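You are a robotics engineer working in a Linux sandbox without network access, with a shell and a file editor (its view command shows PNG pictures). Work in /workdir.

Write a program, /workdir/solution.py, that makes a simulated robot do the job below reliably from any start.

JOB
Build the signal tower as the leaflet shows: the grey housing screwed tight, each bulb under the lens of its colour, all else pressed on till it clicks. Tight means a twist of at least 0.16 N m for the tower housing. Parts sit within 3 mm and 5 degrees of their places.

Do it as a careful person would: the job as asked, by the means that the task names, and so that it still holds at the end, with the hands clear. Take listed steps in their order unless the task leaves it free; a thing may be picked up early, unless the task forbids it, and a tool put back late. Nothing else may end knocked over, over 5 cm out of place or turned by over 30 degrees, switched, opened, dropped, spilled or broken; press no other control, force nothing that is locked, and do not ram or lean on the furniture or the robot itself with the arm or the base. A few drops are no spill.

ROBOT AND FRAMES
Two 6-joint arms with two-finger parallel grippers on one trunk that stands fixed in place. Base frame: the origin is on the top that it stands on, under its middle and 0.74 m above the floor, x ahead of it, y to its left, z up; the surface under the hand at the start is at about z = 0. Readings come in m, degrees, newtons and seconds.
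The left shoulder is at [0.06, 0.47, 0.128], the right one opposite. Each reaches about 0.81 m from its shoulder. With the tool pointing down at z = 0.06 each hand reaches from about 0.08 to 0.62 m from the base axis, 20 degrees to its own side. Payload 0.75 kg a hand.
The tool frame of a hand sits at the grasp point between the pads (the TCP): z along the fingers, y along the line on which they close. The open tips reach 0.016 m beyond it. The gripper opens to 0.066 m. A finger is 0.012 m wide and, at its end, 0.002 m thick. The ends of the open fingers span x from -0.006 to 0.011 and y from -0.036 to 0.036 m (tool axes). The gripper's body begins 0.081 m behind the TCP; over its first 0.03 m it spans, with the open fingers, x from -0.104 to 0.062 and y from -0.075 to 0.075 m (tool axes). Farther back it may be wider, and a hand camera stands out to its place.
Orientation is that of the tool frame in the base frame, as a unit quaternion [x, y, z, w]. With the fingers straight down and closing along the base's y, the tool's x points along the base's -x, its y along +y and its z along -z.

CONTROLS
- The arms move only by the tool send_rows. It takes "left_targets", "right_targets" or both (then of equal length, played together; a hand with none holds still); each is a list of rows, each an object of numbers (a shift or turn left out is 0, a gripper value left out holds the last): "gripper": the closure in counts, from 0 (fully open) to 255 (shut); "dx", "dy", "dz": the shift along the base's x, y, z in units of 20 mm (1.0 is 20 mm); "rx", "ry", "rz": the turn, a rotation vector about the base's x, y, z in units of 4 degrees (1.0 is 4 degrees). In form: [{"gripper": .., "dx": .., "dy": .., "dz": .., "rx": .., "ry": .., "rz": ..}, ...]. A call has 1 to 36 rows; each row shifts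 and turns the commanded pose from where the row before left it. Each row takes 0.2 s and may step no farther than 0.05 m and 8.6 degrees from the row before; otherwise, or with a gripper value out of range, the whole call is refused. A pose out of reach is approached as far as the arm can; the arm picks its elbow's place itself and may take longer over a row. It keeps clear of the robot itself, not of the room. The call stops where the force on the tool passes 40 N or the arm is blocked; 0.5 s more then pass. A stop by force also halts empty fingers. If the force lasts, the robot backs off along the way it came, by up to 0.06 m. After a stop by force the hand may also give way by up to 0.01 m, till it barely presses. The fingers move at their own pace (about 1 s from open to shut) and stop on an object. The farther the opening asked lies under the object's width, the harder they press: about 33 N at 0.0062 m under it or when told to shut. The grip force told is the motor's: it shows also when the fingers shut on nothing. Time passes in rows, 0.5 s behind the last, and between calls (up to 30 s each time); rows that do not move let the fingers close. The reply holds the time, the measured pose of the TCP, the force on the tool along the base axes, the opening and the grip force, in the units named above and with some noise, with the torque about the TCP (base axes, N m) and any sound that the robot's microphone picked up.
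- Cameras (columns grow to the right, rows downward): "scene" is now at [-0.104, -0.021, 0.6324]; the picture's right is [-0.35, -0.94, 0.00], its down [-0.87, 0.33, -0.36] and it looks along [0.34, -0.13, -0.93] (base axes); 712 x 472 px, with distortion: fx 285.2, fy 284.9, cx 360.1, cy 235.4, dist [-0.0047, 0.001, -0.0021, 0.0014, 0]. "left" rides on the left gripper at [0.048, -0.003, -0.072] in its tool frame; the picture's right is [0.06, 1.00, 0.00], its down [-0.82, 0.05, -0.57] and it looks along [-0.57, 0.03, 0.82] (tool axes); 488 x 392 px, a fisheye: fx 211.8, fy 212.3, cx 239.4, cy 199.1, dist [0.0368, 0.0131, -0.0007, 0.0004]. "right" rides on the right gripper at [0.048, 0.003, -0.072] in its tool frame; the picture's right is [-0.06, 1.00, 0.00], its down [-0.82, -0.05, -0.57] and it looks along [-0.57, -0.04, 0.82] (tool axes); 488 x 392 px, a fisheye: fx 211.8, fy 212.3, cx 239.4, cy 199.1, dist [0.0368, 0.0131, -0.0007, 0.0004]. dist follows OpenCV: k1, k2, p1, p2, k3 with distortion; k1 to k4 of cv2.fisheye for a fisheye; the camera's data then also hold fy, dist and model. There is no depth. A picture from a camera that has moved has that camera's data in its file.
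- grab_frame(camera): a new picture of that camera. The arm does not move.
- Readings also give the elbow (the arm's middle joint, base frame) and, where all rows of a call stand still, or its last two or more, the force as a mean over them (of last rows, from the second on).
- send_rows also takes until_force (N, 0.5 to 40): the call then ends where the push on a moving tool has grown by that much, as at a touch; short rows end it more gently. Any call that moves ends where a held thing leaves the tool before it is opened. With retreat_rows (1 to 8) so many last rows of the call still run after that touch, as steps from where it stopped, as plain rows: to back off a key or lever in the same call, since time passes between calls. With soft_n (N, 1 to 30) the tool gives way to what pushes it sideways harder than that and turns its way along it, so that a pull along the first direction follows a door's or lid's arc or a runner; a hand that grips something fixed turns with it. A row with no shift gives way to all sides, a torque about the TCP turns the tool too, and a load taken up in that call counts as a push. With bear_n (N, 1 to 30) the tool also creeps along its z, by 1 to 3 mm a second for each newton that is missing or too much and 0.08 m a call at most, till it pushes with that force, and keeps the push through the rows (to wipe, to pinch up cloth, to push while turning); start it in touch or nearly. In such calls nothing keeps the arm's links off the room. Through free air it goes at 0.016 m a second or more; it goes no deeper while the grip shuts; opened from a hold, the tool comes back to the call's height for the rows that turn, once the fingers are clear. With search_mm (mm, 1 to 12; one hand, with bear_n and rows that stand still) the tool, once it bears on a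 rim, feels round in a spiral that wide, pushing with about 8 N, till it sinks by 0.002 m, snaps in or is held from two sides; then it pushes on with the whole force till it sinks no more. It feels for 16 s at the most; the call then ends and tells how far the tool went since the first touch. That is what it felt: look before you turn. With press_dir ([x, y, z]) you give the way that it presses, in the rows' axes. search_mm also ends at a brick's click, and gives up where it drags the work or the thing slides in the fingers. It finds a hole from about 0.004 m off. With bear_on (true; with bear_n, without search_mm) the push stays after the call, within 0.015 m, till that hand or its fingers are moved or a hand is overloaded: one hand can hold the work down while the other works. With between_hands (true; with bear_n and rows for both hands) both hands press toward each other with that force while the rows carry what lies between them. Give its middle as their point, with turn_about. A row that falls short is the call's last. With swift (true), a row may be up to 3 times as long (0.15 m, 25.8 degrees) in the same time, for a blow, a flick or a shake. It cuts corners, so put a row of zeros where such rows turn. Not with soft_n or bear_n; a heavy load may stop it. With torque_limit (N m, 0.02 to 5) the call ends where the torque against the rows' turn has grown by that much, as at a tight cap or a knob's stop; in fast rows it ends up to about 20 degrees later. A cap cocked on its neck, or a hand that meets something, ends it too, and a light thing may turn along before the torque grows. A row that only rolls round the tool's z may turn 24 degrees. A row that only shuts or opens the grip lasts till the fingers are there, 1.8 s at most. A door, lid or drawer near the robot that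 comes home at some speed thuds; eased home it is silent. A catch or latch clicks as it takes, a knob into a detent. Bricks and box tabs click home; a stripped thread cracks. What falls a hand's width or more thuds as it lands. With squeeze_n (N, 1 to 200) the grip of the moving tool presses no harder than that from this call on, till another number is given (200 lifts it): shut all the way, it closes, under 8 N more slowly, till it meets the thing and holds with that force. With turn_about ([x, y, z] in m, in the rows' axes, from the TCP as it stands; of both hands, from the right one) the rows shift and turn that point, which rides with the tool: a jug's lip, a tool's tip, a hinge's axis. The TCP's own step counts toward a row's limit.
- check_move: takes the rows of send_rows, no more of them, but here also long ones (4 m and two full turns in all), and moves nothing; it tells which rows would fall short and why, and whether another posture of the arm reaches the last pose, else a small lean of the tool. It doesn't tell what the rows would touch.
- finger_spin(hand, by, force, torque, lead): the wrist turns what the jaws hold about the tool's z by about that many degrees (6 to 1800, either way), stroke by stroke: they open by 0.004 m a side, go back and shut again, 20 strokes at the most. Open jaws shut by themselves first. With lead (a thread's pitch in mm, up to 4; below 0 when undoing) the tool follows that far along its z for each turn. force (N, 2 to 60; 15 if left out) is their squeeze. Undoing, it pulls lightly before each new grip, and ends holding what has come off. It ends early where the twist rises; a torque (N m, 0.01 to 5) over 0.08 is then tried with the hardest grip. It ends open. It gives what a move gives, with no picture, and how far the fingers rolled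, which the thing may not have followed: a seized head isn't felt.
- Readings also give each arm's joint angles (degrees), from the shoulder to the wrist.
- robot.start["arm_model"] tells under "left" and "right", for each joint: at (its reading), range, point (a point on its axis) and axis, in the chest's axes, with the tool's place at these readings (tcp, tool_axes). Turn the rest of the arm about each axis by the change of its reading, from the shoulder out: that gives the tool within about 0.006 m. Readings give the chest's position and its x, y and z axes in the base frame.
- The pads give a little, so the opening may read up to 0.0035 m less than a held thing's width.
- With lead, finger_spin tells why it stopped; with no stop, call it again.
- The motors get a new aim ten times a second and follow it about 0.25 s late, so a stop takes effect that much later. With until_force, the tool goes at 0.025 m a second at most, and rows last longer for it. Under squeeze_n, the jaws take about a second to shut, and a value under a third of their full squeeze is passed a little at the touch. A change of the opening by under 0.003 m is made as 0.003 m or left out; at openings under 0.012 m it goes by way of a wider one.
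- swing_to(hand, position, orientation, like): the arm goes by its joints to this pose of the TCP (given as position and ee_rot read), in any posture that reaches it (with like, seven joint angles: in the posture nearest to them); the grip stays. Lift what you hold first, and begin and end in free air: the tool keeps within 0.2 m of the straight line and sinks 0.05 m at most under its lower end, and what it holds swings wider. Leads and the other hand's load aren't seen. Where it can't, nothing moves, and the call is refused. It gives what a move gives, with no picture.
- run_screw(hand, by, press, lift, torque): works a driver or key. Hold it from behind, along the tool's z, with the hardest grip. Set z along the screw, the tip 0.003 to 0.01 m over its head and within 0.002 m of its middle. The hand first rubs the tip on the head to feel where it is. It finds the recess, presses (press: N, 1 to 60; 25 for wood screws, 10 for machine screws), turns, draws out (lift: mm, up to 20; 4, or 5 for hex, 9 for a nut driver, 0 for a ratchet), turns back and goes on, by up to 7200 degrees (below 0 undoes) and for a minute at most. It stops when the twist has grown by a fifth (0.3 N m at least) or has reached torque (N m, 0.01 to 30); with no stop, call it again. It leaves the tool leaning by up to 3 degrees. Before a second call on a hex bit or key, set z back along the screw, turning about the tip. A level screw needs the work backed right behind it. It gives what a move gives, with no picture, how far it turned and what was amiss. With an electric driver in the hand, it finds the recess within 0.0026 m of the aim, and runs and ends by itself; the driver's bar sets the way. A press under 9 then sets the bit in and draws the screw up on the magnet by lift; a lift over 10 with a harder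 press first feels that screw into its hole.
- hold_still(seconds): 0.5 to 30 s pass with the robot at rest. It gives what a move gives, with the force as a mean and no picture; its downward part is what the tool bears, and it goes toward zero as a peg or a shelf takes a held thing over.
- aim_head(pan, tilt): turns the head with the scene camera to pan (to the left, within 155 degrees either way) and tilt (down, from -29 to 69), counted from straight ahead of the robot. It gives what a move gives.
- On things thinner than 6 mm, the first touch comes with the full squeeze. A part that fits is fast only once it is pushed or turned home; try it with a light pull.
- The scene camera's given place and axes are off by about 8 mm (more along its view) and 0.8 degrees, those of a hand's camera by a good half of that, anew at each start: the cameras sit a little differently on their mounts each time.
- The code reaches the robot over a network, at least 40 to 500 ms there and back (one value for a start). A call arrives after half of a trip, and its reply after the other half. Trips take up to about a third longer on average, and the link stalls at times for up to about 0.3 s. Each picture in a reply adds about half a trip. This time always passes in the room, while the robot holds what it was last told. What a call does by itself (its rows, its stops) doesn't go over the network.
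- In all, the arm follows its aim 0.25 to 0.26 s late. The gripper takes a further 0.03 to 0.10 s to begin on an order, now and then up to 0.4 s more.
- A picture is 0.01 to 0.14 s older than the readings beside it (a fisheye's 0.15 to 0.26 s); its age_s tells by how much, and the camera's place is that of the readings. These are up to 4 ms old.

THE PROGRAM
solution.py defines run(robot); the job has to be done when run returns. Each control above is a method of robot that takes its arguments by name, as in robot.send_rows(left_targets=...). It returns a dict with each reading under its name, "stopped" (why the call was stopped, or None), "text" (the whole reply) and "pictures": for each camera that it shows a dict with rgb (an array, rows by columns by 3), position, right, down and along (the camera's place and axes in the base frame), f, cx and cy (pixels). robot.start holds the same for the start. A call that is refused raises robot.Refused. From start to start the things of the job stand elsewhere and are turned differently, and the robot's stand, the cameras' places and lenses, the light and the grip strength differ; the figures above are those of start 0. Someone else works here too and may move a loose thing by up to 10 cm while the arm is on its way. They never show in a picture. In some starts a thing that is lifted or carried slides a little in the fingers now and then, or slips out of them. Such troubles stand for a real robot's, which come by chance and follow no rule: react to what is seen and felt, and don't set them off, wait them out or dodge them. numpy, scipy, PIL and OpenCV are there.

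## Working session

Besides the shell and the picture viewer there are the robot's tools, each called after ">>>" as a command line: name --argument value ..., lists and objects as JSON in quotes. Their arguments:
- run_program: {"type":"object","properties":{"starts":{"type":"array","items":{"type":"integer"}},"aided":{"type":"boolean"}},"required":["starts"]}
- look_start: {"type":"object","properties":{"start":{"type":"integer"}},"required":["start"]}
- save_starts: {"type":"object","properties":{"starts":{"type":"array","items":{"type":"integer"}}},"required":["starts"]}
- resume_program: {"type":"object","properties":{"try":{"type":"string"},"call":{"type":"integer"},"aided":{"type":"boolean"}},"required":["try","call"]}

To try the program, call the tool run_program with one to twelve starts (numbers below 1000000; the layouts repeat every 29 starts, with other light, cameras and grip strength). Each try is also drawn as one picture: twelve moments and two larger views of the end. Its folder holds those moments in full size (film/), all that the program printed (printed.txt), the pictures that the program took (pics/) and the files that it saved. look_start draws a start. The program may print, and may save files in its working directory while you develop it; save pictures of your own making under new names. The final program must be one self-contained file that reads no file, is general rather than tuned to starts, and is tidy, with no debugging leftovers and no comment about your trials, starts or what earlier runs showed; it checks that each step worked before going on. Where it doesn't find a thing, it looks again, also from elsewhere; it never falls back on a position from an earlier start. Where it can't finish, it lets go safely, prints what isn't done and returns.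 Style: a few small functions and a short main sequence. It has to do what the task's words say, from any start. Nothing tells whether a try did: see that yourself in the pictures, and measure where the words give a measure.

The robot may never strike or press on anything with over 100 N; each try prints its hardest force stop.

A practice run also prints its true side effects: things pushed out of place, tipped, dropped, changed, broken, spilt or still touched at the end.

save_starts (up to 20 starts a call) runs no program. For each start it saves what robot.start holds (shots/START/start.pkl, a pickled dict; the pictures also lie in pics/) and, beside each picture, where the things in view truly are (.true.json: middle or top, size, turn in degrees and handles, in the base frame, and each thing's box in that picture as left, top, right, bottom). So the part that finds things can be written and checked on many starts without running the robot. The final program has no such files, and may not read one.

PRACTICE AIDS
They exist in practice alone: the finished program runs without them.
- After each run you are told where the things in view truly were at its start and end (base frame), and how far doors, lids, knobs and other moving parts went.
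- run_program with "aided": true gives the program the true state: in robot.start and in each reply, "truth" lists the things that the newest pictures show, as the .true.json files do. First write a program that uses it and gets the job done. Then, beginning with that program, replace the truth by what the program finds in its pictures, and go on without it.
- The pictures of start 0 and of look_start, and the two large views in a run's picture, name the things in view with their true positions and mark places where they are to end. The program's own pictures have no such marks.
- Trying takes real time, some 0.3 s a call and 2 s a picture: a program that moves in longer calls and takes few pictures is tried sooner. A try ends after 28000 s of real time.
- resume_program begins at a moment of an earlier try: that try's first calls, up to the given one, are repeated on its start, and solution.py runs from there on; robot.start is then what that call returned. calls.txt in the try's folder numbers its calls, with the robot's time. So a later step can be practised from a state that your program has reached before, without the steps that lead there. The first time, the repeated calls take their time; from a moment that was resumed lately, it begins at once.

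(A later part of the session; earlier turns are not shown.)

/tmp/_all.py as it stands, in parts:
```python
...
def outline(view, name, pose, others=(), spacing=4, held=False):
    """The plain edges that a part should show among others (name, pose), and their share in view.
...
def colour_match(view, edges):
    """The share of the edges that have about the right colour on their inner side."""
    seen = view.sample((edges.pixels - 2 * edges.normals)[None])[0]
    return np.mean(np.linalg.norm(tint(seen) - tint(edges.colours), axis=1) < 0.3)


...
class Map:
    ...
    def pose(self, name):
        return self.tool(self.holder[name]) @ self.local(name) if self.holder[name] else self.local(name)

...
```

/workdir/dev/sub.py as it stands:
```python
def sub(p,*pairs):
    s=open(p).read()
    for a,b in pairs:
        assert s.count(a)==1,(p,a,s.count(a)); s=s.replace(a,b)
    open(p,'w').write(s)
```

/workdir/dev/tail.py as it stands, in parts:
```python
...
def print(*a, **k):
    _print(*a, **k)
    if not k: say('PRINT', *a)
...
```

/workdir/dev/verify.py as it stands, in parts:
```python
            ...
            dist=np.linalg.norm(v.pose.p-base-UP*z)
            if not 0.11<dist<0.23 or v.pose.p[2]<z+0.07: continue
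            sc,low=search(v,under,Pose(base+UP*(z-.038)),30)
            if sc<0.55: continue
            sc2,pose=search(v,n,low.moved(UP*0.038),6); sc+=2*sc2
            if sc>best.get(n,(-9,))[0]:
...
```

View /workdir/v/a.png

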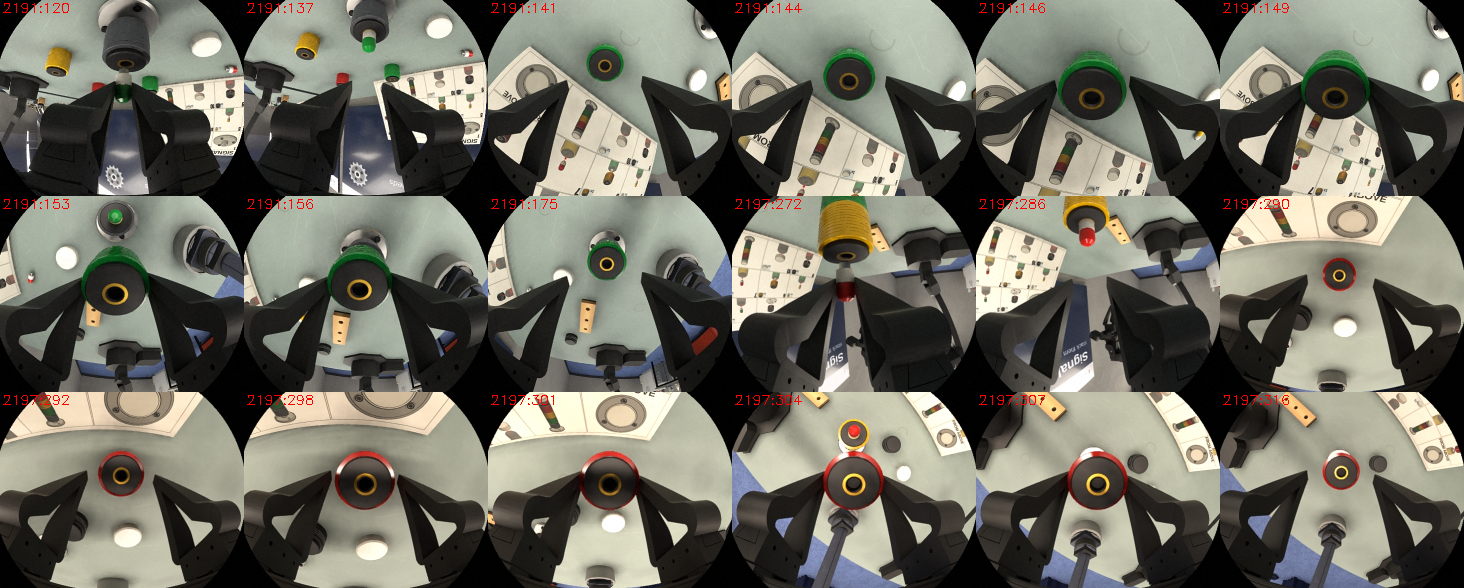

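>>> run_program --starts '[2199,2200,2201,2202,2203,2204,2205,2206,2207,2208,2209,2210]'

```text
start 2199: the program ran to its end; ended at 587 s after 359 calls; force stops 0; side effects: none; picture: runs/068_start2199/film.png
truly, at the start (base frame, m): tower housing middle [0.382, -0.13, 0.023], turned -151.0 degrees; green bulb middle [0.199, 0.361, 0.008], turned 98.0 degrees; green lens middle [0.212, -0.213, 0.023], turned -176.0 degrees; yellow bulb middle [0.455, 0.098, 0.008], turned -19.0 degrees; yellow lens middle [0.282, 0.188, 0.023], turned 83.0 degrees; red bulb middle [0.41, 0.191, 0.008], turned 179.0 degrees; red lens middle [0.383, 0.108, 0.023], turned -154.0 degrees; tower buzzer middle [0.435, 0.307, 0.016], turned -49.0 degrees; tower cover middle [0.413, 0.022, 0.009], turned -94.0 degrees; bulb block middle [0.29, 0.315, 0.008], turned -90.0 degrees; signal tower leaflet middle [0.632, 0.064, 0.133], turned -90.0 degrees
truly, at the end (base frame, m): tower housing middle [0.27, 0.1, 0.045], turned -75.0 degrees; green lens middle [0.27, 0.1, 0.085], turned 33.0 degrees; yellow lens middle [0.27, 0.1, 0.125], turned 82.0 degrees; red lens middle [0.27, 0.1, 0.165], turned 176.0 degrees; tower buzzer middle [0.27, 0.1, 0.198], turned -80.0 degrees; tower cover middle [0.27, 0.1, 0.217], turned -64.0 degrees; bulb block middle [0.29, 0.315, 0.008], turned -90.0 degrees
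The signal tower is built.

start 2200: the program ran to its end; ended at 571 s after 372 calls; force stops 0; side effects: none; picture: runs/068_start2200/film.png
truly, at the start (base frame, m): tower housing middle [0.308, -0.066, 0.023], turned 74.0 degrees; green bulb middle [0.256, 0.298, 0.008], turned 94.0 degrees; green lens middle [0.285, 0.013, 0.023], turned -7.0 degrees; yellow bulb middle [0.319, 0.306, 0.008], turned -7.0 degrees; yellow lens middle [0.296, 0.502, 0.023], turned 70.0 degrees; red bulb middle [0.225, 0.199, 0.008], turned -135.0 degrees; red lens middle [0.304, 0.118, 0.023], turned 131.0 degrees; tower buzzer middle [0.327, 0.377, 0.016], turned -172.0 degrees; tower cover middle [0.124, -0.191, 0.009], turned 64.0 degrees; signal tower leaflet middle [0.507, 0.021, 0.133], turned -87.0 degrees; bulb block middle [0.19, 0.315, 0.008], turned -90.0 degrees
truly, at the end (base frame, m): tower housing middle [0.17, 0.1, 0.045], turned 169.0 degrees; green lens middle [0.17, 0.1, 0.085], turned -22.0 degrees; yellow lens middle [0.17, 0.1, 0.125], turned -15.0 degrees; red lens middle [0.17, 0.1, 0.165], turned 100.0 degrees; tower buzzer middle [0.17, 0.1, 0.198], turned 133.0 degrees; tower cover middle [0.17, 0.1, 0.217], turned 47.0 degrees; bulb block middle [0.19, 0.315, 0.008], turned -90.0 degrees
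Mishap: stopped in row 4 (left hand): the held thing left the tool; the commanded pose is now the measured one.
The signal tower is built.

start 2201: the program ran to its end; ended at 477 s after 322 calls; force stops 0; side effects: none; picture: runs/068_start2201/film.png
truly, at the start (base frame, m): tower housing middle [0.173, -0.33, 0.023], turned 82.0 degrees; green bulb middle [0.073, 0.161, 0.008], turned 33.0 degrees; green lens middle [0.017, -0.109, 0.023], turned -80.0 degrees; yellow bulb middle [0.281, 0.139, 0.008], turned 14.0 degrees; yellow lens middle [0.269, 0.072, 0.023], turned 159.0 degrees; red bulb middle [0.069, 0.278, 0.008], turned 49.0 degrees; red lens middle [0.171, -0.106, 0.023], turned -125.0 degrees; tower buzzer middle [0.157, 0.01, 0.016], turned -143.0 degrees; tower cover middle [0.155, -0.246, 0.009], turned -153.0 degrees; bulb block middle [0.14, 0.315, 0.008], turned -90.0 degrees; signal tower leaflet middle [0.48, 0.107, 0.133], turned -92.0 degrees
truly, at the end (base frame, m): tower housing middle [0.12, 0.1, 0.045], turned 76.0 degrees; green lens middle [0.12, 0.1, 0.085], turned -120.0 degrees; yellow lens middle [0.12, 0.1, 0.125], turned 144.0 degrees; red lens middle [0.12, 0.1, 0.165], turned -125.0 degrees; tower buzzer middle [0.12, 0.1, 0.198], turned -98.0 degrees; tower cover middle [0.12, 0.1, 0.217], turned 72.0 degrees; bulb block middle [0.14, 0.315, 0.008], turned -90.0 degrees; signal tower leaflet middle [0.48, 0.107, 0.133], turned -92.0 degrees
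The signal tower is built.

start 2202: the program ran to its end; ended at 572 s after 308 calls; force stops 0; side effects: none; picture: runs/068_start2202/film.png
truly, at the start (base frame, m): tower housing middle [0.124, -0.137, 0.023], turned 34.0 degrees; green bulb middle [0.192, 0.427, 0.008], turned -134.0 degrees; green lens middle [0.281, -0.121, 0.023], turned 31.0 degrees; yellow bulb middle [0.086, 0.138, 0.008], turned -143.0 degrees; yellow lens middle [0.244, 0.233, 0.023], turned -139.0 degrees; red bulb middle [0.278, -0.047, 0.008], turned 131.0 degrees; red lens middle [0.245, 0.093, 0.023], turned -166.0 degrees; tower buzzer middle [0.245, 0.332, 0.016], turned 148.0 degrees; tower cover middle [0.311, -0.213, 0.009], turned 152.0 degrees; signal tower leaflet middle [0.488, -0.017, 0.133], turned -86.0 degrees; bulb block middle [0.14, 0.265, 0.008], turned -90.0 degrees
truly, at the end (base frame, m): tower housing middle [0.12, 0.05, 0.045], turned 119.0 degrees; green lens middle [0.12, 0.05, 0.085], turned 61.0 degrees; yellow lens middle [0.12, 0.05, 0.125], turned -170.0 degrees; red lens middle [0.12, 0.05, 0.165], turned 179.0 degrees; tower buzzer middle [0.12, 0.05, 0.198], turned -167.0 degrees; tower cover middle [0.12, 0.05, 0.217], turned 152.0 degrees; bulb block middle [0.14, 0.265, 0.008], turned -90.0 degrees
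The signal tower is built.

start 2203: the program ran to its end; ended at 741 s after 386 calls; force stops 0; side effects: none; picture: runs/068_start2203/film.png
truly, at the start (base frame, m): tower housing middle [0.337, -0.076, 0.023], turned -151.0 degrees; green bulb middle [0.453, 0.192, 0.008], turned 14.0 degrees; green lens middle [0.18, -0.236, 0.023], turned 54.0 degrees; yellow bulb middle [0.244, 0.184, 0.008], turned 84.0 degrees; yellow lens middle [0.203, 0.404, 0.023], turned 114.0 degrees; red bulb middle [0.445, 0.068, 0.008], turned -159.0 degrees; red lens middle [0.112, 0.079, 0.023], turned -147.0 degrees; tower buzzer middle [0.471, 0.327, 0.016], turned 91.0 degrees; tower cover middle [0.352, -0.206, 0.009], turned 45.0 degrees; bulb block middle [0.29, 0.315, 0.008], turned -90.0 degrees; signal tower leaflet middle [0.614, 0.065, 0.133], turned -85.0 degrees
truly, at the end (base frame, m): tower housing middle [0.27, 0.1, 0.045], turned -120.0 degrees; green lens middle [0.27, 0.1, 0.085], turned -98.0 degrees; yellow lens middle [0.27, 0.1, 0.125], turned -7.0 degrees; red lens middle [0.27, 0.1, 0.165], turned -132.0 degrees; tower buzzer middle [0.27, 0.1, 0.198], turned 106.0 degrees; tower cover middle [0.27, 0.1, 0.217], turned -15.0 degrees; bulb block middle [0.29, 0.315, 0.008], turned -90.0 degrees
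A catch is open: pressing the green lens again.
The signal tower is built.

start 2204: the program ran to its end; ended at 499 s after 334 calls; force stops 0; side effects: none; picture: runs/068_start2204/film.png
truly, at the start (base frame, m): tower housing middle [0.303, -0.266, 0.023], turned -167.0 degrees; green bulb middle [0.267, 0.174, 0.008], turned 125.0 degrees; green lens middle [0.222, -0.426, 0.023], turned -154.0 degrees; yellow bulb middle [0.318, 0.194, 0.008], turned -87.0 degrees; yellow lens middle [0.057, 0.109, 0.023], turned 149.0 degrees; red bulb middle [0.247, 0.095, 0.008], turned 133.0 degrees; red lens middle [0.061, -0.114, 0.023], turned -180.0 degrees; tower buzzer middle [0.093, 0.245, 0.016], turned 70.0 degrees; tower cover middle [0.303, -0.003, 0.009], turned 44.0 degrees; signal tower leaflet middle [0.491, -0.172, 0.133], turned -98.0 degrees; bulb block middle [0.19, 0.165, 0.008], turned -90.0 degrees
truly, at the end (base frame, m): tower housing middle [0.17, -0.05, 0.045], turned -122.0 degrees; green lens middle [0.17, -0.05, 0.085], turned -154.0 degrees; yellow lens middle [0.17, -0.05, 0.125], turned 164.0 degrees; red lens middle [0.17, -0.05, 0.165], turned 165.0 degrees; tower buzzer middle [0.17, -0.05, 0.198], turned -171.0 degrees; tower cover middle [0.17, -0.05, 0.217], turned 45.0 degrees; signal tower leaflet middle [0.491, -0.172, 0.133], turned -98.0 degrees; bulb block middle [0.19, 0.165, 0.008], turned -90.0 degrees
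The signal tower is built.

start 2205: the program ran to its end; ended at 550 s after 342 calls; force stops 0; side effects: none; picture: runs/068_start2205/film.png
truly, at the start (base frame, m): tower housing middle [0.307, -0.358, 0.023], turned 57.0 degrees; green bulb middle [0.379, 0.028, 0.008], turned -168.0 degrees; green lens middle [0.347, -0.271, 0.023], turned -76.0 degrees; yellow bulb middle [0.403, 0.08, 0.008], turned 3.0 degrees; yellow lens middle [0.156, 0.113, 0.023], turned 47.0 degrees; red bulb middle [0.367, -0.038, 0.008], turned -122.0 degrees; red lens middle [0.402, -0.134, 0.023], turned 13.0 degrees; tower buzzer middle [0.189, 0.35, 0.016], turned 162.0 degrees; tower cover middle [0.295, -0.125, 0.009], turned -71.0 degrees; bulb block middle [0.29, 0.215, 0.008], turned -90.0 degrees; signal tower leaflet middle [0.605, 0.022, 0.133], turned -80.0 degrees
truly, at the end (base frame, m): tower housing middle [0.27, 0.0, 0.045], turned 124.0 degrees; green lens middle [0.27, 0.0, 0.085], turned -46.0 degrees; yellow lens middle [0.27, 0.0, 0.125], turned 61.0 degrees; red lens middle [0.27, 0.0, 0.165], turned 163.0 degrees; tower buzzer middle [0.27, 0.0, 0.198], turned -94.0 degrees; tower cover middle [0.27, 0.0, 0.217], turned -26.0 degrees; bulb block middle [0.29, 0.215, 0.008], turned -90.0 degrees
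Mishap: the red bulb is not where it was.
Mishap: the red bulb is not where it was.
The signal tower is built.

start 2206: the program ran to its end; ended at 615 s after 400 calls; force stops 0; side effects: none; picture: runs/068_start2206/film.png
truly, at the start (base frame, m): tower housing middle [0.2, 0.197, 0.023], turned -178.0 degrees; green bulb middle [0.269, 0.294, 0.008], turned -45.0 degrees; green lens middle [0.221, -0.01, 0.023], turned 41.0 degrees; yellow bulb middle [0.26, 0.141, 0.008], turned 92.0 degrees; yellow lens middle [0.129, 0.185, 0.023], turned -169.0 degrees; red bulb middle [0.254, 0.404, 0.008], turned 30.0 degrees; red lens middle [0.15, -0.132, 0.023], turned -150.0 degrees; tower buzzer middle [0.235, 0.506, 0.016], turned 170.0 degrees; tower cover middle [0.248, -0.191, 0.009], turned 136.0 degrees; signal tower leaflet middle [0.477, 0.22, 0.133], turned -87.0 degrees; bulb block middle [0.14, 0.315, 0.008], turned -90.0 degrees
truly, at the end (base frame, m): tower housing middle [0.12, 0.1, 0.045], turned 116.0 degrees; green lens middle [0.12, 0.1, 0.085], turned 41.0 degrees; yellow lens middle [0.12, 0.1, 0.125], turned -104.0 degrees; red lens middle [0.12, 0.1, 0.165], turned -150.0 degrees; tower buzzer middle [0.12, 0.1, 0.198], turned 155.0 degrees; tower cover middle [0.12, 0.1, 0.217], turned 1.0 degrees; bulb block middle [0.14, 0.315, 0.008], turned -90.0 degrees; signal tower leaflet middle [0.477, 0.22, 0.133], turned -87.0 degrees
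Mishap: the yellow bulb is not where it was.
The signal tower is built.

start 2207: the program ran to its end; ended at 506 s after 319 calls; force stops 0; side effects: none; picture: runs/068_start2207/film.png
truly, at the start (base frame, m): tower housing middle [0.443, 0.108, 0.023], turned 104.0 degrees; green bulb middle [0.332, 0.041, 0.008], turned -110.0 degrees; green lens middle [0.355, -0.159, 0.023], turned -66.0 degrees; yellow bulb middle [0.406, 0.012, 0.008], turned -29.0 degrees; yellow lens middle [0.377, -0.06, 0.023], turned 67.0 degrees; red bulb middle [0.227, 0.358, 0.008], turned 130.0 degrees; red lens middle [0.24, -0.104, 0.023], turned -122.0 degrees; tower buzzer middle [0.412, 0.243, 0.016], turned -103.0 degrees; tower cover middle [0.097, -0.195, 0.009], turned -91.0 degrees; bulb block middle [0.29, 0.215, 0.008], turned -90.0 degrees; signal tower leaflet middle [0.641, -0.021, 0.133], turned -85.0 degrees
truly, at the end (base frame, m): tower housing middle [0.27, 0.0, 0.045], turned 130.0 degrees; green lens middle [0.27, 0.0, 0.085], turned -51.0 degrees; yellow lens middle [0.27, 0.0, 0.125], turned 52.0 degrees; red lens middle [0.27, 0.0, 0.165], turned -93.0 degrees; tower buzzer middle [0.27, 0.0, 0.198], turned 32.0 degrees; tower cover middle [0.27, 0.0, 0.217], turned -76.0 degrees; bulb block middle [0.29, 0.215, 0.008], turned -90.0 degrees
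The signal tower is built.

start 2208: the program ran to its end; ended at 528 s after 301 calls; force stops 0; side effects: none; picture: runs/068_start2208/film.png
truly, at the start (base frame, m): tower housing middle [0.405, 0.101, 0.023], turned -154.0 degrees; green bulb middle [0.109, 0.046, 0.008], turned -139.0 degrees; green lens middle [0.368, 0.018, 0.023], turned -99.0 degrees; yellow bulb middle [0.086, 0.177, 0.008], turned -127.0 degrees; yellow lens middle [0.329, 0.247, 0.023], turned -51.0 degrees; red bulb middle [0.136, 0.027, 0.008], turned 17.0 degrees; red lens middle [0.254, 0.137, 0.023], turned 59.0 degrees; tower buzzer middle [0.146, 0.274, 0.016], turned -166.0 degrees; tower cover middle [0.201, -0.238, 0.009], turned 51.0 degrees; bulb block middle [0.24, 0.265, 0.008], turned -90.0 degrees; signal tower leaflet middle [0.592, 0.074, 0.133], turned -94.0 degrees
truly, at the end (base frame, m): tower housing middle [0.22, 0.05, 0.045], turned -162.0 degrees; green lens middle [0.22, 0.05, 0.085], turned -99.0 degrees; yellow lens middle [0.22, 0.05, 0.125], turned -96.0 degrees; red lens middle [0.22, 0.05, 0.165], turned -166.0 degrees; tower buzzer middle [0.22, 0.05, 0.198], turned 134.0 degrees; tower cover middle [0.22, 0.05, 0.217], turned -144.0 degrees; bulb block middle [0.24, 0.265, 0.008], turned -90.0 degrees
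The signal tower is built.

start 2209: the program ran to its end; ended at 532 s after 354 calls; force stops 0; side effects: none; picture: runs/068_start2209/film.png
truly, at the start (base frame, m): tower housing middle [0.3, -0.199, 0.023], turned -157.0 degrees; green bulb middle [0.22, 0.166, 0.008], turned -87.0 degrees; green lens middle [0.197, -0.038, 0.023], turned -10.0 degrees; yellow bulb middle [0.292, 0.186, 0.008], turned -42.0 degrees; yellow lens middle [0.381, 0.153, 0.023], turned 144.0 degrees; red bulb middle [0.206, 0.455, 0.008], turned -133.0 degrees; red lens middle [0.357, -0.01, 0.023], turned -177.0 degrees; tower buzzer middle [0.062, 0.187, 0.016], turned 82.0 degrees; tower cover middle [0.121, -0.173, 0.009], turned 3.0 degrees; signal tower leaflet middle [0.538, -0.039, 0.133], turned -87.0 degrees; bulb block middle [0.19, 0.315, 0.008], turned -90.0 degrees
truly, at the end (base frame, m): tower housing middle [0.17, 0.1, 0.045], turned 131.0 degrees; green lens middle [0.17, 0.1, 0.085], turned -10.0 degrees; yellow lens middle [0.17, 0.1, 0.125], turned 115.0 degrees; red lens middle [0.17, 0.1, 0.165], turned 168.0 degrees; tower buzzer middle [0.17, 0.1, 0.198], turned 97.0 degrees; tower cover middle [0.17, 0.1, 0.217], turned 3.0 degrees; bulb block middle [0.19, 0.315, 0.008], turned -90.0 degrees
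The signal tower is built.

start 2210: the program ran to its end; ended at 612 s after 359 calls; force stops 1, the hardest at 49 N; side effects: none; picture: runs/068_start2210/film.png
truly, at the start (base frame, m): tower housing middle [0.286, -0.056, 0.023], turned -164.0 degrees; green bulb middle [0.294, 0.264, 0.008], turned 63.0 degrees; green lens middle [0.304, -0.202, 0.023], turned 140.0 degrees; yellow bulb middle [0.274, 0.011, 0.008], turned -72.0 degrees; yellow lens middle [0.122, 0.116, 0.023], turned 96.0 degrees; red bulb middle [0.361, 0.227, 0.008], turned -152.0 degrees; red lens middle [0.416, 0.053, 0.023], turned 21.0 degrees; tower buzzer middle [0.335, 0.164, 0.016], turned 25.0 degrees; tower cover middle [0.14, 0.004, 0.009], turned 5.0 degrees; signal tower leaflet middle [0.588, 0.202, 0.133], turned -94.0 degrees; bulb block middle [0.24, 0.365, 0.008], turned -90.0 degrees
truly, at the end (base frame, m): tower housing middle [0.22, 0.15, 0.045], turned 84.0 degrees; green lens middle [0.22, 0.15, 0.085], turned 20.0 degrees; yellow lens middle [0.22, 0.15, 0.125], turned 96.0 degrees; red lens middle [0.22, 0.15, 0.165], turned -9.0 degrees; tower buzzer middle [0.22, 0.15, 0.198], turned -4.0 degrees; tower cover middle [0.22, 0.15, 0.217], turned 20.0 degrees; bulb block middle [0.24, 0.365, 0.008], turned -90.0 degrees; signal tower leaflet middle [0.588, 0.202, 0.133], turned -94.0 degrees
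The signal tower is built.
```

```bash
cd /workdir; cat runs/068_start2210/printed.txt; grep -v "send_rows$\|grab_frame$\|aim_head$\|check_move$" runs/068_start2210/calls.txt | head; python3 - <<'EOF'
import sys; sys.path.insert(0,'dev')
from sub import sub
sub('dev/verify.py',("if not 0.11<dist<0.23 or v.pose.p[2]<z+0.07: continue","if not 0.09<dist<0.25 or v.pose.p[2]<z+0.03: continue"),("if sc<0.55: continue","if sc<0.3: continue"),("sc+=2*sc2","sc=0.3*sc+2*sc2*(colour_match(v,outline(v,n,pose)[0]) if sc2>0 else 0)"))
EOF
python3 dev/verify.py 068
```

```text
The signal tower is built.
```

View /workdir/v/a.png

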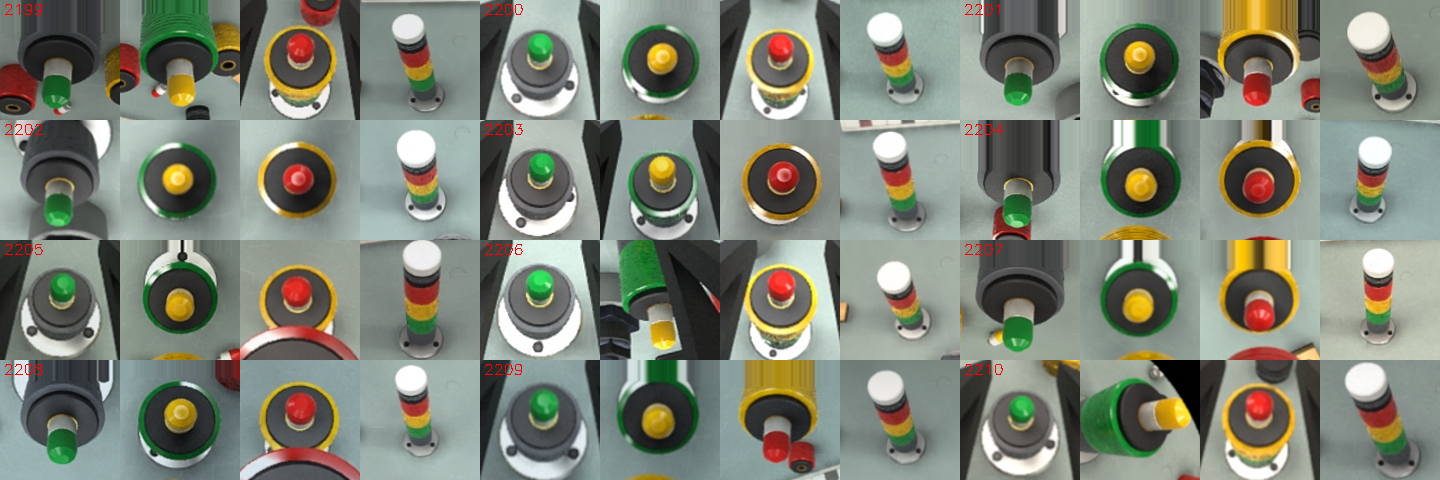

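```bash
cd /workdir; python3 - <<'EOF'
L=[l.split() for l in open('runs/068_start2210/calls.txt')]
t=0;out=''
for n,s,_,c in L:
    s=float(s)
    out+=(f'\n{n}:' if c=='grab_frame' else f' {s-t:.1f}' if c=='send_rows' else ' '+c[:3]); t=s
print('\n'.join(l for l in out.split('\n') if len(l.split())>6))
EOF
```

```text
63: 2.2 1.4 1.4 1.4 1.5 che che 1.0 2.4 4.3 1.4 2.0 3.8 4.3 1.5 2.0 3.8 4.2 1.5 1.8 3.5 1.5 1.4 1.8 1.0 1.0 1.1 0.9 1.0 1.2 2.2
111: 2.0 1.4 1.4 1.3 1.2 2.4
135: 1.7 1.4 1.3 1.6 1.2 1.2 1.1 1.2 2.2
163: 2.1 1.6 1.2 1.1 1.2 1.2 1.1 1.2 2.1
192: 1.8 1.7 1.2 1.1 1.2 1.2 2.1
216: 2.0 1.4 1.6 1.1 1.2 1.2 1.3 1.2 1.1 1.2 2.2
245: 1.9 1.5 1.3 1.4 1.6 1.2 1.1 1.2 1.2 1.1 1.2 2.2
274: 2.1 1.4 1.6 1.1 1.2 1.1 1.2 1.1 1.2 2.2
303: 2.1 1.2 1.2 1.1 1.2 1.3 2.2
329: 2.0 1.4 1.4 1.4 1.3 1.4 1.6 1.2 1.2 1.2 1.6 1.6
342: 2.3 1.4 1.4 1.5 1.6 1.2 1.4 1.1 1.2 1.1 1.1 1.2 1.1 2.2
```

View /workdir/runs/068_start2210/film.png

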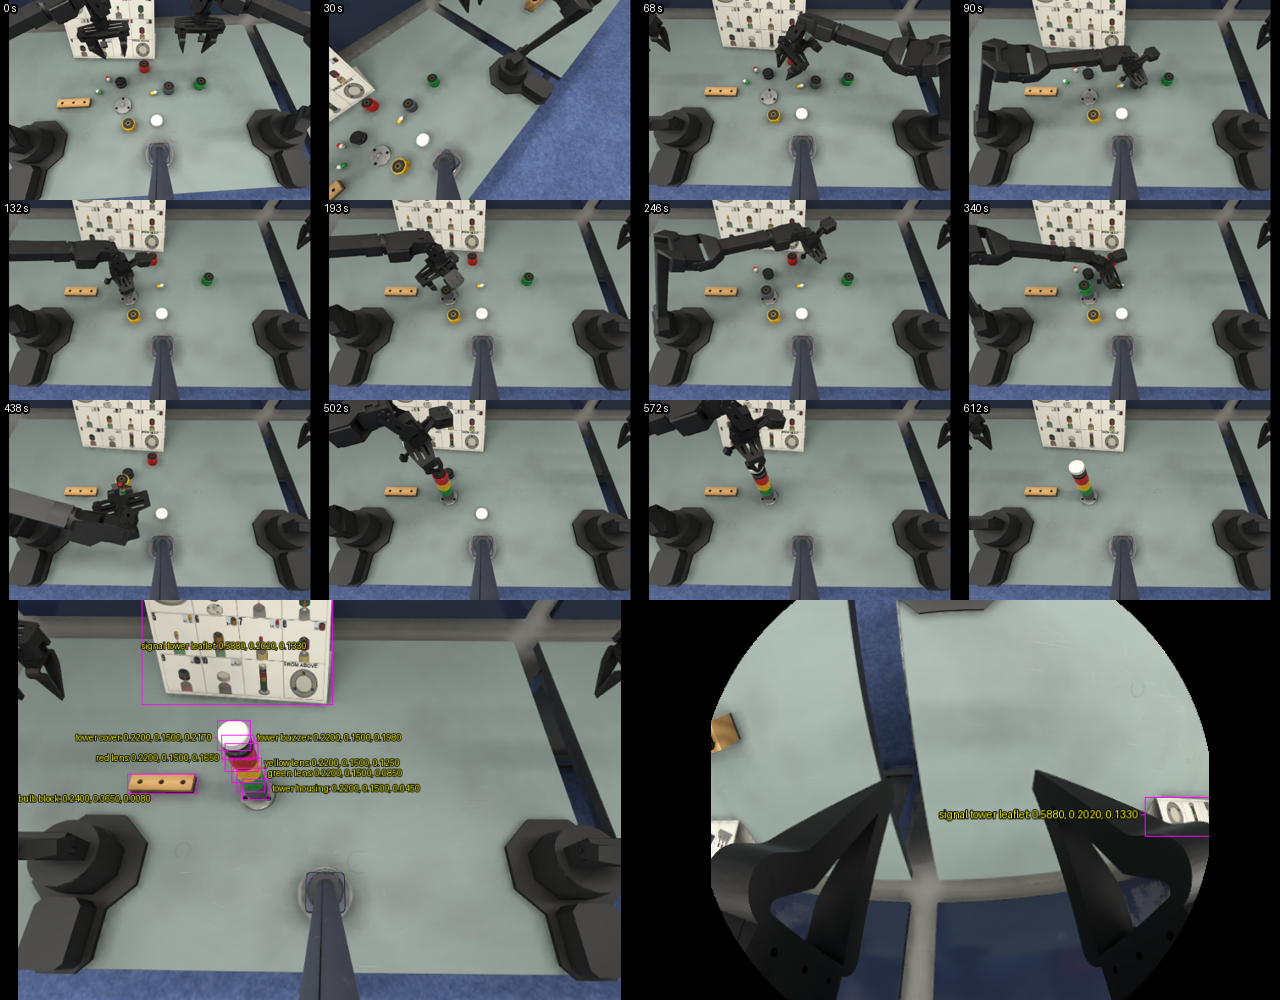

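>>> run_program --starts '[2211,2212,2213,2214,2215,2216,2217,2218,2219,2220,2221,2222]'

```text
start 2211: the program ran to its end; ended at 493 s after 316 calls; force stops 1, the hardest at 40 N; side effects: none; picture: runs/069_start2211/film.png
truly, at the start (base frame, m): tower housing middle [0.244, -0.101, 0.023], turned -44.0 degrees; green bulb middle [0.41, 0.18, 0.008], turned 126.0 degrees; green lens middle [0.258, -0.211, 0.023], turned -113.0 degrees; yellow bulb middle [0.404, 0.392, 0.008], turned 31.0 degrees; yellow lens middle [0.102, 0.29, 0.023], turned 24.0 degrees; red bulb middle [0.294, 0.077, 0.008], turned 54.0 degrees; red lens middle [0.414, -0.058, 0.023], turned 171.0 degrees; tower buzzer middle [0.431, 0.261, 0.016], turned 149.0 degrees; tower cover middle [0.402, -0.286, 0.009], turned -113.0 degrees; bulb block middle [0.29, 0.215, 0.008], turned -90.0 degrees; signal tower leaflet middle [0.637, 0.025, 0.133], turned -95.0 degrees
truly, at the end (base frame, m): tower housing middle [0.27, 0.0, 0.045], turned -21.0 degrees; green lens middle [0.27, 0.0, 0.085], turned -98.0 degrees; yellow lens middle [0.27, 0.0, 0.125], turned 159.0 degrees; red lens middle [0.27, 0.0, 0.165], turned 155.0 degrees; tower buzzer middle [0.27, 0.0, 0.198], turned -91.0 degrees; tower cover middle [0.27, 0.0, 0.217], turned 125.0 degrees; bulb block middle [0.29, 0.215, 0.008], turned -90.0 degrees
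The signal tower is built.

start 2212: the program ran to its end; ended at 629 s after 374 calls; force stops 0; side effects: none; picture: runs/069_start2212/film.png
truly, at the start (base frame, m): tower housing middle [0.145, -0.189, 0.023], turned 109.0 degrees; green bulb middle [0.089, 0.022, 0.008], turned -150.0 degrees; green lens middle [0.188, -0.108, 0.023], turned 11.0 degrees; yellow bulb middle [0.034, -0.109, 0.008], turned -146.0 degrees; yellow lens middle [0.047, 0.331, 0.023], turned 167.0 degrees; red bulb middle [0.156, -0.035, 0.008], turned -138.0 degrees; red lens middle [0.267, -0.175, 0.023], turned 173.0 degrees; tower buzzer middle [0.332, 0.23, 0.016], turned -92.0 degrees; tower cover middle [0.158, 0.033, 0.009], turned -35.0 degrees; signal tower leaflet middle [0.431, -0.061, 0.133], turned -91.0 degrees; bulb block middle [0.09, 0.165, 0.008], turned -90.0 degrees
truly, at the end (base frame, m): tower housing middle [0.07, -0.05, 0.045], turned 83.0 degrees; green lens middle [0.07, -0.05, 0.085], turned -63.0 degrees; yellow lens middle [0.07, -0.05, 0.125], turned -73.0 degrees; red lens middle [0.07, -0.05, 0.165], turned -156.0 degrees; tower buzzer middle [0.07, -0.05, 0.198], turned 162.0 degrees; tower cover middle [0.07, -0.05, 0.217], turned -94.0 degrees; bulb block middle [0.09, 0.165, 0.008], turned -90.0 degrees
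The signal tower is built.

start 2213: the program ran to its end; ended at 527 s after 335 calls; force stops 0; side effects: none; picture: runs/069_start2213/film.png
truly, at the start (base frame, m): tower housing middle [0.322, -0.135, 0.023], turned 154.0 degrees; green bulb middle [0.251, 0.055, 0.008], turned -19.0 degrees; green lens middle [0.122, -0.094, 0.023], turned 90.0 degrees; yellow bulb middle [0.106, 0.152, 0.008], turned 115.0 degrees; yellow lens middle [0.345, 0.213, 0.023], turned 85.0 degrees; red bulb middle [0.146, -0.022, 0.008], turned -132.0 degrees; red lens middle [0.212, -0.147, 0.023], turned -109.0 degrees; tower buzzer middle [0.326, 0.006, 0.016], turned 99.0 degrees; tower cover middle [0.361, -0.253, 0.009], turned -19.0 degrees; bulb block middle [0.24, 0.165, 0.008], turned -90.0 degrees; signal tower leaflet middle [0.548, -0.001, 0.133], turned -95.0 degrees
truly, at the end (base frame, m): tower housing middle [0.22, -0.05, 0.045], turned -167.0 degrees; green lens middle [0.22, -0.05, 0.085], turned 90.0 degrees; yellow lens middle [0.22, -0.05, 0.125], turned -95.0 degrees; red bulb middle [0.22, -0.05, 0.157], turned 96.0 degrees; red lens middle [0.22, -0.05, 0.165], turned -169.0 degrees; tower buzzer middle [0.22, -0.05, 0.198], turned 23.0 degrees; tower cover middle [0.22, -0.05, 0.217], turned 26.0 degrees; bulb block middle [0.24, 0.165, 0.008], turned -90.0 degrees
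The signal tower is built.

start 2214: the program ran to its end; ended at 537 s after 348 calls; force stops 0; side effects: none; picture: runs/069_start2214/film.png
truly, at the start (base frame, m): tower housing middle [0.403, 0.008, 0.023], turned 68.0 degrees; green bulb middle [0.349, -0.137, 0.008], turned 74.0 degrees; green lens middle [0.462, -0.126, 0.023], turned 163.0 degrees; yellow bulb middle [0.28, 0.144, 0.008], turned -18.0 degrees; yellow lens middle [0.391, 0.313, 0.023], turned -44.0 degrees; red bulb middle [0.376, -0.054, 0.008], turned -151.0 degrees; red lens middle [0.36, 0.099, 0.023], turned 111.0 degrees; tower buzzer middle [0.208, 0.088, 0.016], turned 49.0 degrees; tower cover middle [0.116, -0.292, 0.009], turned -149.0 degrees; bulb block middle [0.303, 0.235, 0.008], turned -97.0 degrees; signal tower leaflet middle [0.632, 0.011, 0.133], turned -89.0 degrees
truly, at the end (base frame, m): tower housing middle [0.27, 0.0, 0.045], turned 125.0 degrees; green lens middle [0.27, 0.0, 0.085], turned -167.0 degrees; yellow lens middle [0.27, 0.0, 0.125], turned -74.0 degrees; red lens middle [0.27, 0.0, 0.165], turned -54.0 degrees; tower buzzer middle [0.27, 0.0, 0.198], turned 94.0 degrees; tower cover middle [0.27, 0.0, 0.217], turned 61.0 degrees; bulb block middle [0.303, 0.235, 0.008], turned -97.0 degrees
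Mishap: the yellow bulb is not where it was.
The signal tower is built.

start 2215: the program ran to its end; ended at 534 s after 352 calls; force stops 0; side effects: none; picture: runs/069_start2215/film.png
truly, at the start (base frame, m): tower housing middle [0.347, 0.138, 0.023], turned 75.0 degrees; green bulb middle [0.151, 0.299, 0.008], turned 70.0 degrees; green lens middle [0.348, -0.064, 0.023], turned 95.0 degrees; yellow bulb middle [0.429, 0.339, 0.008], turned -172.0 degrees; yellow lens middle [0.141, 0.176, 0.023], turned -165.0 degrees; red bulb middle [0.359, 0.455, 0.008], turned -1.0 degrees; red lens middle [0.141, -0.002, 0.023], turned -143.0 degrees; tower buzzer middle [0.344, 0.244, 0.016], turned 86.0 degrees; tower cover middle [0.345, -0.141, 0.009], turned -82.0 degrees; bulb block middle [0.24, 0.265, 0.008], turned -90.0 degrees; signal tower leaflet middle [0.578, 0.118, 0.133], turned -90.0 degrees
truly, at the end (base frame, m): tower housing middle [0.22, 0.05, 0.045], turned 51.0 degrees; green lens middle [0.22, 0.05, 0.085], turned 110.0 degrees; yellow lens middle [0.22, 0.05, 0.125], turned -165.0 degrees; red lens middle [0.22, 0.05, 0.165], turned 157.0 degrees; tower buzzer middle [0.22, 0.05, 0.198], turned 55.0 degrees; tower cover middle [0.22, 0.05, 0.217], turned -97.0 degrees; bulb block middle [0.24, 0.265, 0.008], turned -90.0 degrees
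The signal tower is built.

start 2216: the program ran to its end; ended at 577 s after 344 calls; force stops 0; side effects: none; picture: runs/069_start2216/film.png
truly, at the start (base frame, m): tower housing middle [0.22, -0.079, 0.023], turned 10.0 degrees; green bulb middle [0.185, 0.128, 0.008], turned -93.0 degrees; green lens middle [0.36, -0.078, 0.023], turned 33.0 degrees; yellow bulb middle [0.139, 0.338, 0.008], turned 111.0 degrees; yellow lens middle [0.341, 0.29, 0.023], turned -159.0 degrees; red bulb middle [0.267, 0.263, 0.008], turned -145.0 degrees; red lens middle [0.263, 0.15, 0.023], turned -169.0 degrees; tower buzzer middle [0.032, 0.335, 0.016], turned 45.0 degrees; tower cover middle [0.298, -0.282, 0.009], turned -90.0 degrees; signal tower leaflet middle [0.532, 0.178, 0.133], turned -94.0 degrees; bulb block middle [0.19, 0.265, 0.008], turned -90.0 degrees
truly, at the end (base frame, m): tower housing middle [0.17, 0.05, 0.045], turned 6.0 degrees; green lens middle [0.17, 0.05, 0.085], turned 48.0 degrees; yellow lens middle [0.17, 0.05, 0.125], turned 171.0 degrees; red lens middle [0.17, 0.05, 0.165], turned 176.0 degrees; tower buzzer middle [0.17, 0.05, 0.198], turned 180.0 degrees; tower cover middle [0.17, 0.05, 0.217], turned 90.0 degrees; bulb block middle [0.19, 0.265, 0.008], turned -90.0 degrees; signal tower leaflet middle [0.532, 0.178, 0.133], turned -94.0 degrees
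Mishap: the housing is not where it was.
The signal tower is built.

start 2217: the program ran to its end; ended at 499 s after 301 calls; force stops 0; side effects: none; picture: runs/069_start2217/film.png
truly, at the start (base frame, m): tower housing middle [0.132, 0.03, 0.023], turned -166.0 degrees; green bulb middle [0.243, 0.002, 0.008], turned -72.0 degrees; green lens middle [0.251, -0.273, 0.023], turned -127.0 degrees; yellow bulb middle [0.135, 0.262, 0.008], turned -5.0 degrees; yellow lens middle [0.406, 0.306, 0.023], turned -120.0 degrees; red bulb middle [0.357, 0.423, 0.008], turned 141.0 degrees; red lens middle [0.417, 0.014, 0.023], turned 135.0 degrees; tower buzzer middle [0.323, 0.12, 0.016], turned -128.0 degrees; tower cover middle [0.48, -0.12, 0.009], turned 69.0 degrees; signal tower leaflet middle [0.576, 0.153, 0.133], turned -87.0 degrees; bulb block middle [0.24, 0.365, 0.008], turned -90.0 degrees
truly, at the end (base frame, m): tower housing middle [0.22, 0.15, 0.045], turned -154.0 degrees; green lens middle [0.22, 0.15, 0.085], turned 83.0 degrees; yellow lens middle [0.22, 0.15, 0.125], turned -136.0 degrees; red lens middle [0.22, 0.15, 0.165], turned 116.0 degrees; tower buzzer middle [0.22, 0.15, 0.198], turned -139.0 degrees; tower cover middle [0.22, 0.15, 0.217], turned 68.0 degrees; bulb block middle [0.24, 0.365, 0.008], turned -90.0 degrees
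The signal tower is built.

start 2218: the program ran to its end; ended at 505 s after 325 calls; force stops 0; side effects: none; picture: runs/069_start2218/film.png
truly, at the start (base frame, m): tower housing middle [0.355, 0.201, 0.023], turned 133.0 degrees; green bulb middle [0.157, 0.165, 0.008], turned -61.0 degrees; green lens middle [0.306, -0.144, 0.023], turned 50.0 degrees; yellow bulb middle [0.274, 0.255, 0.008], turned -54.0 degrees; yellow lens middle [0.297, 0.087, 0.023], turned -77.0 degrees; red bulb middle [0.364, 0.285, 0.008], turned -61.0 degrees; red lens middle [0.236, -0.005, 0.023], turned 117.0 degrees; tower buzzer middle [0.135, 0.275, 0.016], turned -150.0 degrees; tower cover middle [0.197, -0.287, 0.009], turned 147.0 degrees; signal tower leaflet middle [0.523, 0.01, 0.133], turned -87.0 degrees; bulb block middle [0.244, 0.281, 0.008], turned -101.0 degrees
truly, at the end (base frame, m): tower housing middle [0.17, 0.1, 0.045], turned -149.0 degrees; green lens middle [0.17, 0.1, 0.085], turned 23.0 degrees; yellow lens middle [0.17, 0.1, 0.125], turned -107.0 degrees; red lens middle [0.17, 0.1, 0.165], turned 102.0 degrees; tower buzzer middle [0.17, 0.1, 0.198], turned -90.0 degrees; tower cover middle [0.17, 0.1, 0.217], turned 27.0 degrees; bulb block middle [0.244, 0.281, 0.008], turned -101.0 degrees
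The signal tower is built.

start 2219: the program ran to its end; ended at 576 s after 348 calls; force stops 0; side effects: none; picture: runs/069_start2219/film.png
truly, at the start (base frame, m): tower housing middle [0.25, 0.183, 0.023], turned -162.0 degrees; green bulb middle [0.071, 0.104, 0.008], turned 146.0 degrees; green lens middle [0.057, -0.229, 0.023], turned 43.0 degrees; yellow bulb middle [-0.011, 0.177, 0.008], turned 50.0 degrees; yellow lens middle [0.325, -0.022, 0.023], turned -127.0 degrees; red bulb middle [0.024, 0.084, 0.008], turned 23.0 degrees; red lens middle [0.214, 0.096, 0.023], turned 150.0 degrees; tower buzzer middle [0.235, 0.311, 0.016], turned -49.0 degrees; tower cover middle [0.118, -0.071, 0.009], turned 147.0 degrees; signal tower leaflet middle [0.49, 0.072, 0.133], turned -87.0 degrees; bulb block middle [0.14, 0.265, 0.008], turned -90.0 degrees
truly, at the end (base frame, m): tower housing middle [0.12, 0.05, 0.045], turned 177.0 degrees; green lens middle [0.12, 0.05, 0.085], turned -77.0 degrees; yellow lens middle [0.12, 0.05, 0.125], turned -81.0 degrees; red lens middle [0.12, 0.05, 0.165], turned 31.0 degrees; tower buzzer middle [0.12, 0.05, 0.198], turned 11.0 degrees; tower cover middle [0.12, 0.05, 0.217], turned 117.0 degrees; bulb block middle [0.14, 0.265, 0.008], turned -90.0 degrees
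The signal tower is built.

start 2220: the program ran to its end; ended at 512 s after 321 calls; force stops 0; side effects: none; picture: runs/069_start2220/film.png
truly, at the start (base frame, m): tower housing middle [0.365, 0.023, 0.023], turned -173.0 degrees; green bulb middle [0.365, 0.225, 0.008], turned -167.0 degrees; green lens middle [0.372, -0.074, 0.023], turned 144.0 degrees; yellow bulb middle [0.3, 0.195, 0.008], turned 45.0 degrees; yellow lens middle [0.135, -0.151, 0.023], turned -101.0 degrees; red bulb middle [0.377, 0.151, 0.008], turned -114.0 degrees; red lens middle [0.319, -0.26, 0.023], turned 42.0 degrees; tower buzzer middle [0.244, 0.355, 0.016], turned 166.0 degrees; tower cover middle [0.262, 0.087, 0.009], turned 61.0 degrees; signal tower leaflet middle [0.538, 0.009, 0.133], turned -91.0 degrees; bulb block middle [0.19, 0.215, 0.008], turned -90.0 degrees
truly, at the end (base frame, m): tower housing middle [0.17, 0.0, 0.045], turned 171.0 degrees; green lens middle [0.17, 0.0, 0.085], turned 174.0 degrees; yellow lens middle [0.17, 0.0, 0.125], turned -101.0 degrees; red lens middle [0.17, 0.0, 0.165], turned 70.0 degrees; tower buzzer middle [0.17, 0.0, 0.198], turned -14.0 degrees; tower cover middle [0.17, 0.0, 0.217], turned 61.0 degrees; bulb block middle [0.19, 0.215, 0.008], turned -90.0 degrees
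The signal tower is built.

start 2221: the program ran to its end; ended at 486 s after 331 calls; force stops 0; side effects: none; picture: runs/069_start2221/film.png
truly, at the start (base frame, m): tower housing middle [0.123, -0.206, 0.023], turned -65.0 degrees; green bulb middle [0.375, -0.071, 0.008], turned 172.0 degrees; green lens middle [0.315, -0.163, 0.023], turned 146.0 degrees; yellow bulb middle [0.207, 0.459, 0.008], turned 122.0 degrees; yellow lens middle [0.295, -0.022, 0.023], turned -70.0 degrees; red bulb middle [0.328, 0.175, 0.008], turned 114.0 degrees; red lens middle [0.383, 0.271, 0.023], turned -44.0 degrees; tower buzzer middle [0.335, 0.068, 0.016], turned -173.0 degrees; tower cover middle [0.33, -0.252, 0.009], turned -20.0 degrees; signal tower leaflet middle [0.585, 0.018, 0.133], turned -95.0 degrees; bulb block middle [0.24, 0.265, 0.008], turned -90.0 degrees
truly, at the end (base frame, m): tower housing middle [0.22, 0.05, 0.045], turned 42.0 degrees; green lens middle [0.22, 0.05, 0.085], turned 176.0 degrees; yellow lens middle [0.22, 0.05, 0.125], turned -69.0 degrees; red lens middle [0.22, 0.05, 0.165], turned -89.0 degrees; tower buzzer middle [0.22, 0.05, 0.198], turned -129.0 degrees; tower cover middle [0.22, 0.05, 0.217], turned 145.0 degrees; bulb block middle [0.24, 0.265, 0.008], turned -90.0 degrees
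The signal tower is built.

start 2222: the program ran to its end; ended at 505 s after 334 calls; force stops 1, the hardest at 40 N; side effects: none; picture: runs/069_start2222/film.png
truly, at the start (base frame, m): tower housing middle [0.402, 0.168, 0.023], turned 178.0 degrees; green bulb middle [0.333, 0.423, 0.008], turned 58.0 degrees; green lens middle [0.155, -0.215, 0.023], turned -118.0 degrees; yellow bulb middle [0.198, 0.078, 0.008], turned 102.0 degrees; yellow lens middle [0.231, 0.23, 0.023], turned 161.0 degrees; red bulb middle [0.36, 0.332, 0.008], turned -145.0 degrees; red lens middle [0.351, -0.064, 0.023], turned 112.0 degrees; tower buzzer middle [0.277, 0.065, 0.016], turned -7.0 degrees; tower cover middle [0.359, 0.063, 0.009], turned -131.0 degrees; signal tower leaflet middle [0.561, 0.17, 0.133], turned -87.0 degrees; bulb block middle [0.24, 0.365, 0.008], turned -90.0 degrees
truly, at the end (base frame, m): tower housing middle [0.22, 0.15, 0.045], turned 160.0 degrees; green lens middle [0.22, 0.15, 0.085], turned 122.0 degrees; yellow lens middle [0.22, 0.15, 0.125], turned 11.0 degrees; red lens middle [0.22, 0.15, 0.165], turned 113.0 degrees; tower buzzer middle [0.22, 0.15, 0.198], turned -37.0 degrees; tower cover middle [0.22, 0.15, 0.217], turned -146.0 degrees; bulb block middle [0.24, 0.365, 0.008], turned -90.0 degrees; signal tower leaflet middle [0.561, 0.17, 0.133], turned -87.0 degrees
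The signal tower is built.
```

```bash
cd /workdir; for d in runs/06[789]_*; do cmp -s solution.py $d/solution.py || echo "DIFFERS $d"; done; cmp solution.py dev/final_067.py && echo "solution.py is the tested build"; ls -d runs/06[789]_* | wc -l; cat runs/06[789]_*/printed.txt | sed -E 's/row [0-9]+ \((left|right) hand\)/row/; s/the (cover|housing|buzzer|[a-z]+ (bulb|lens)) is not/PART is not/; s/pressing the .* again/pressing again/' | sort | uniq -c; echo drops: $(grep -l "left the tool" runs/06[789]_*/printed.txt | wc -l) moved: $(grep -l "not where" runs/06[789]_*/printed.txt | wc -l) catches: $(grep -l "catch is open" runs/06[789]_*/printed.txt | wc -l); python3 dev/verify.py 069
```

```text
solution.py is the tested build
36
      4 A catch is open: pressing again.
     11 Mishap: PART is not where it was.
      5 Mishap: stopped in row: the held thing left the tool; the commanded pose is now the measured one.
     36 The signal tower is built.
drops: 4 moved: 10 catches: 3
```

View /workdir/v/a.png

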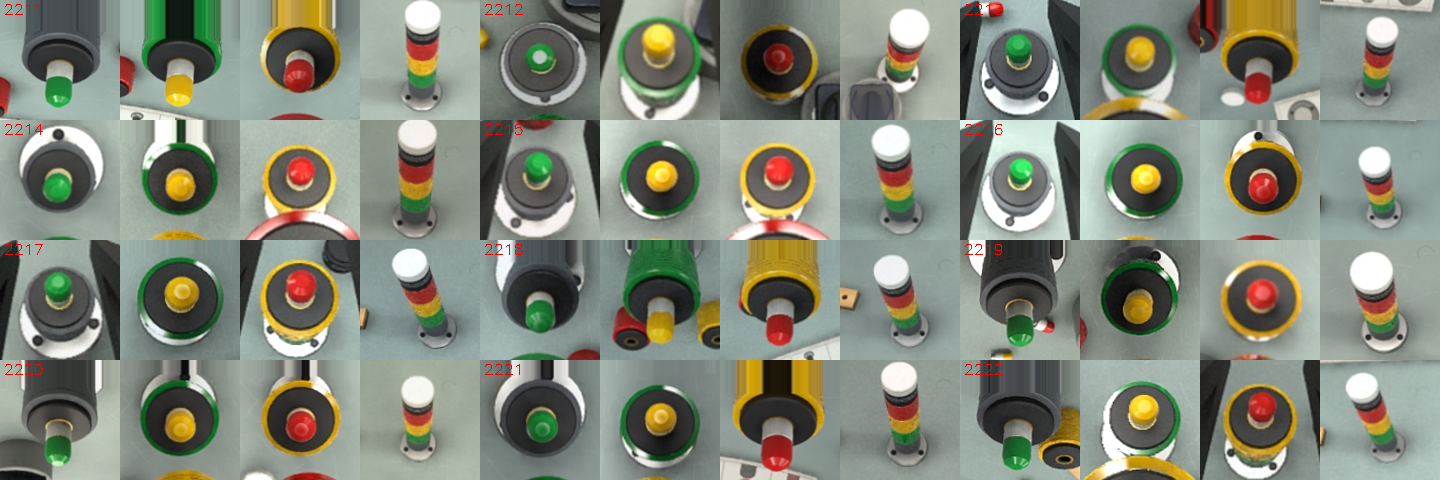

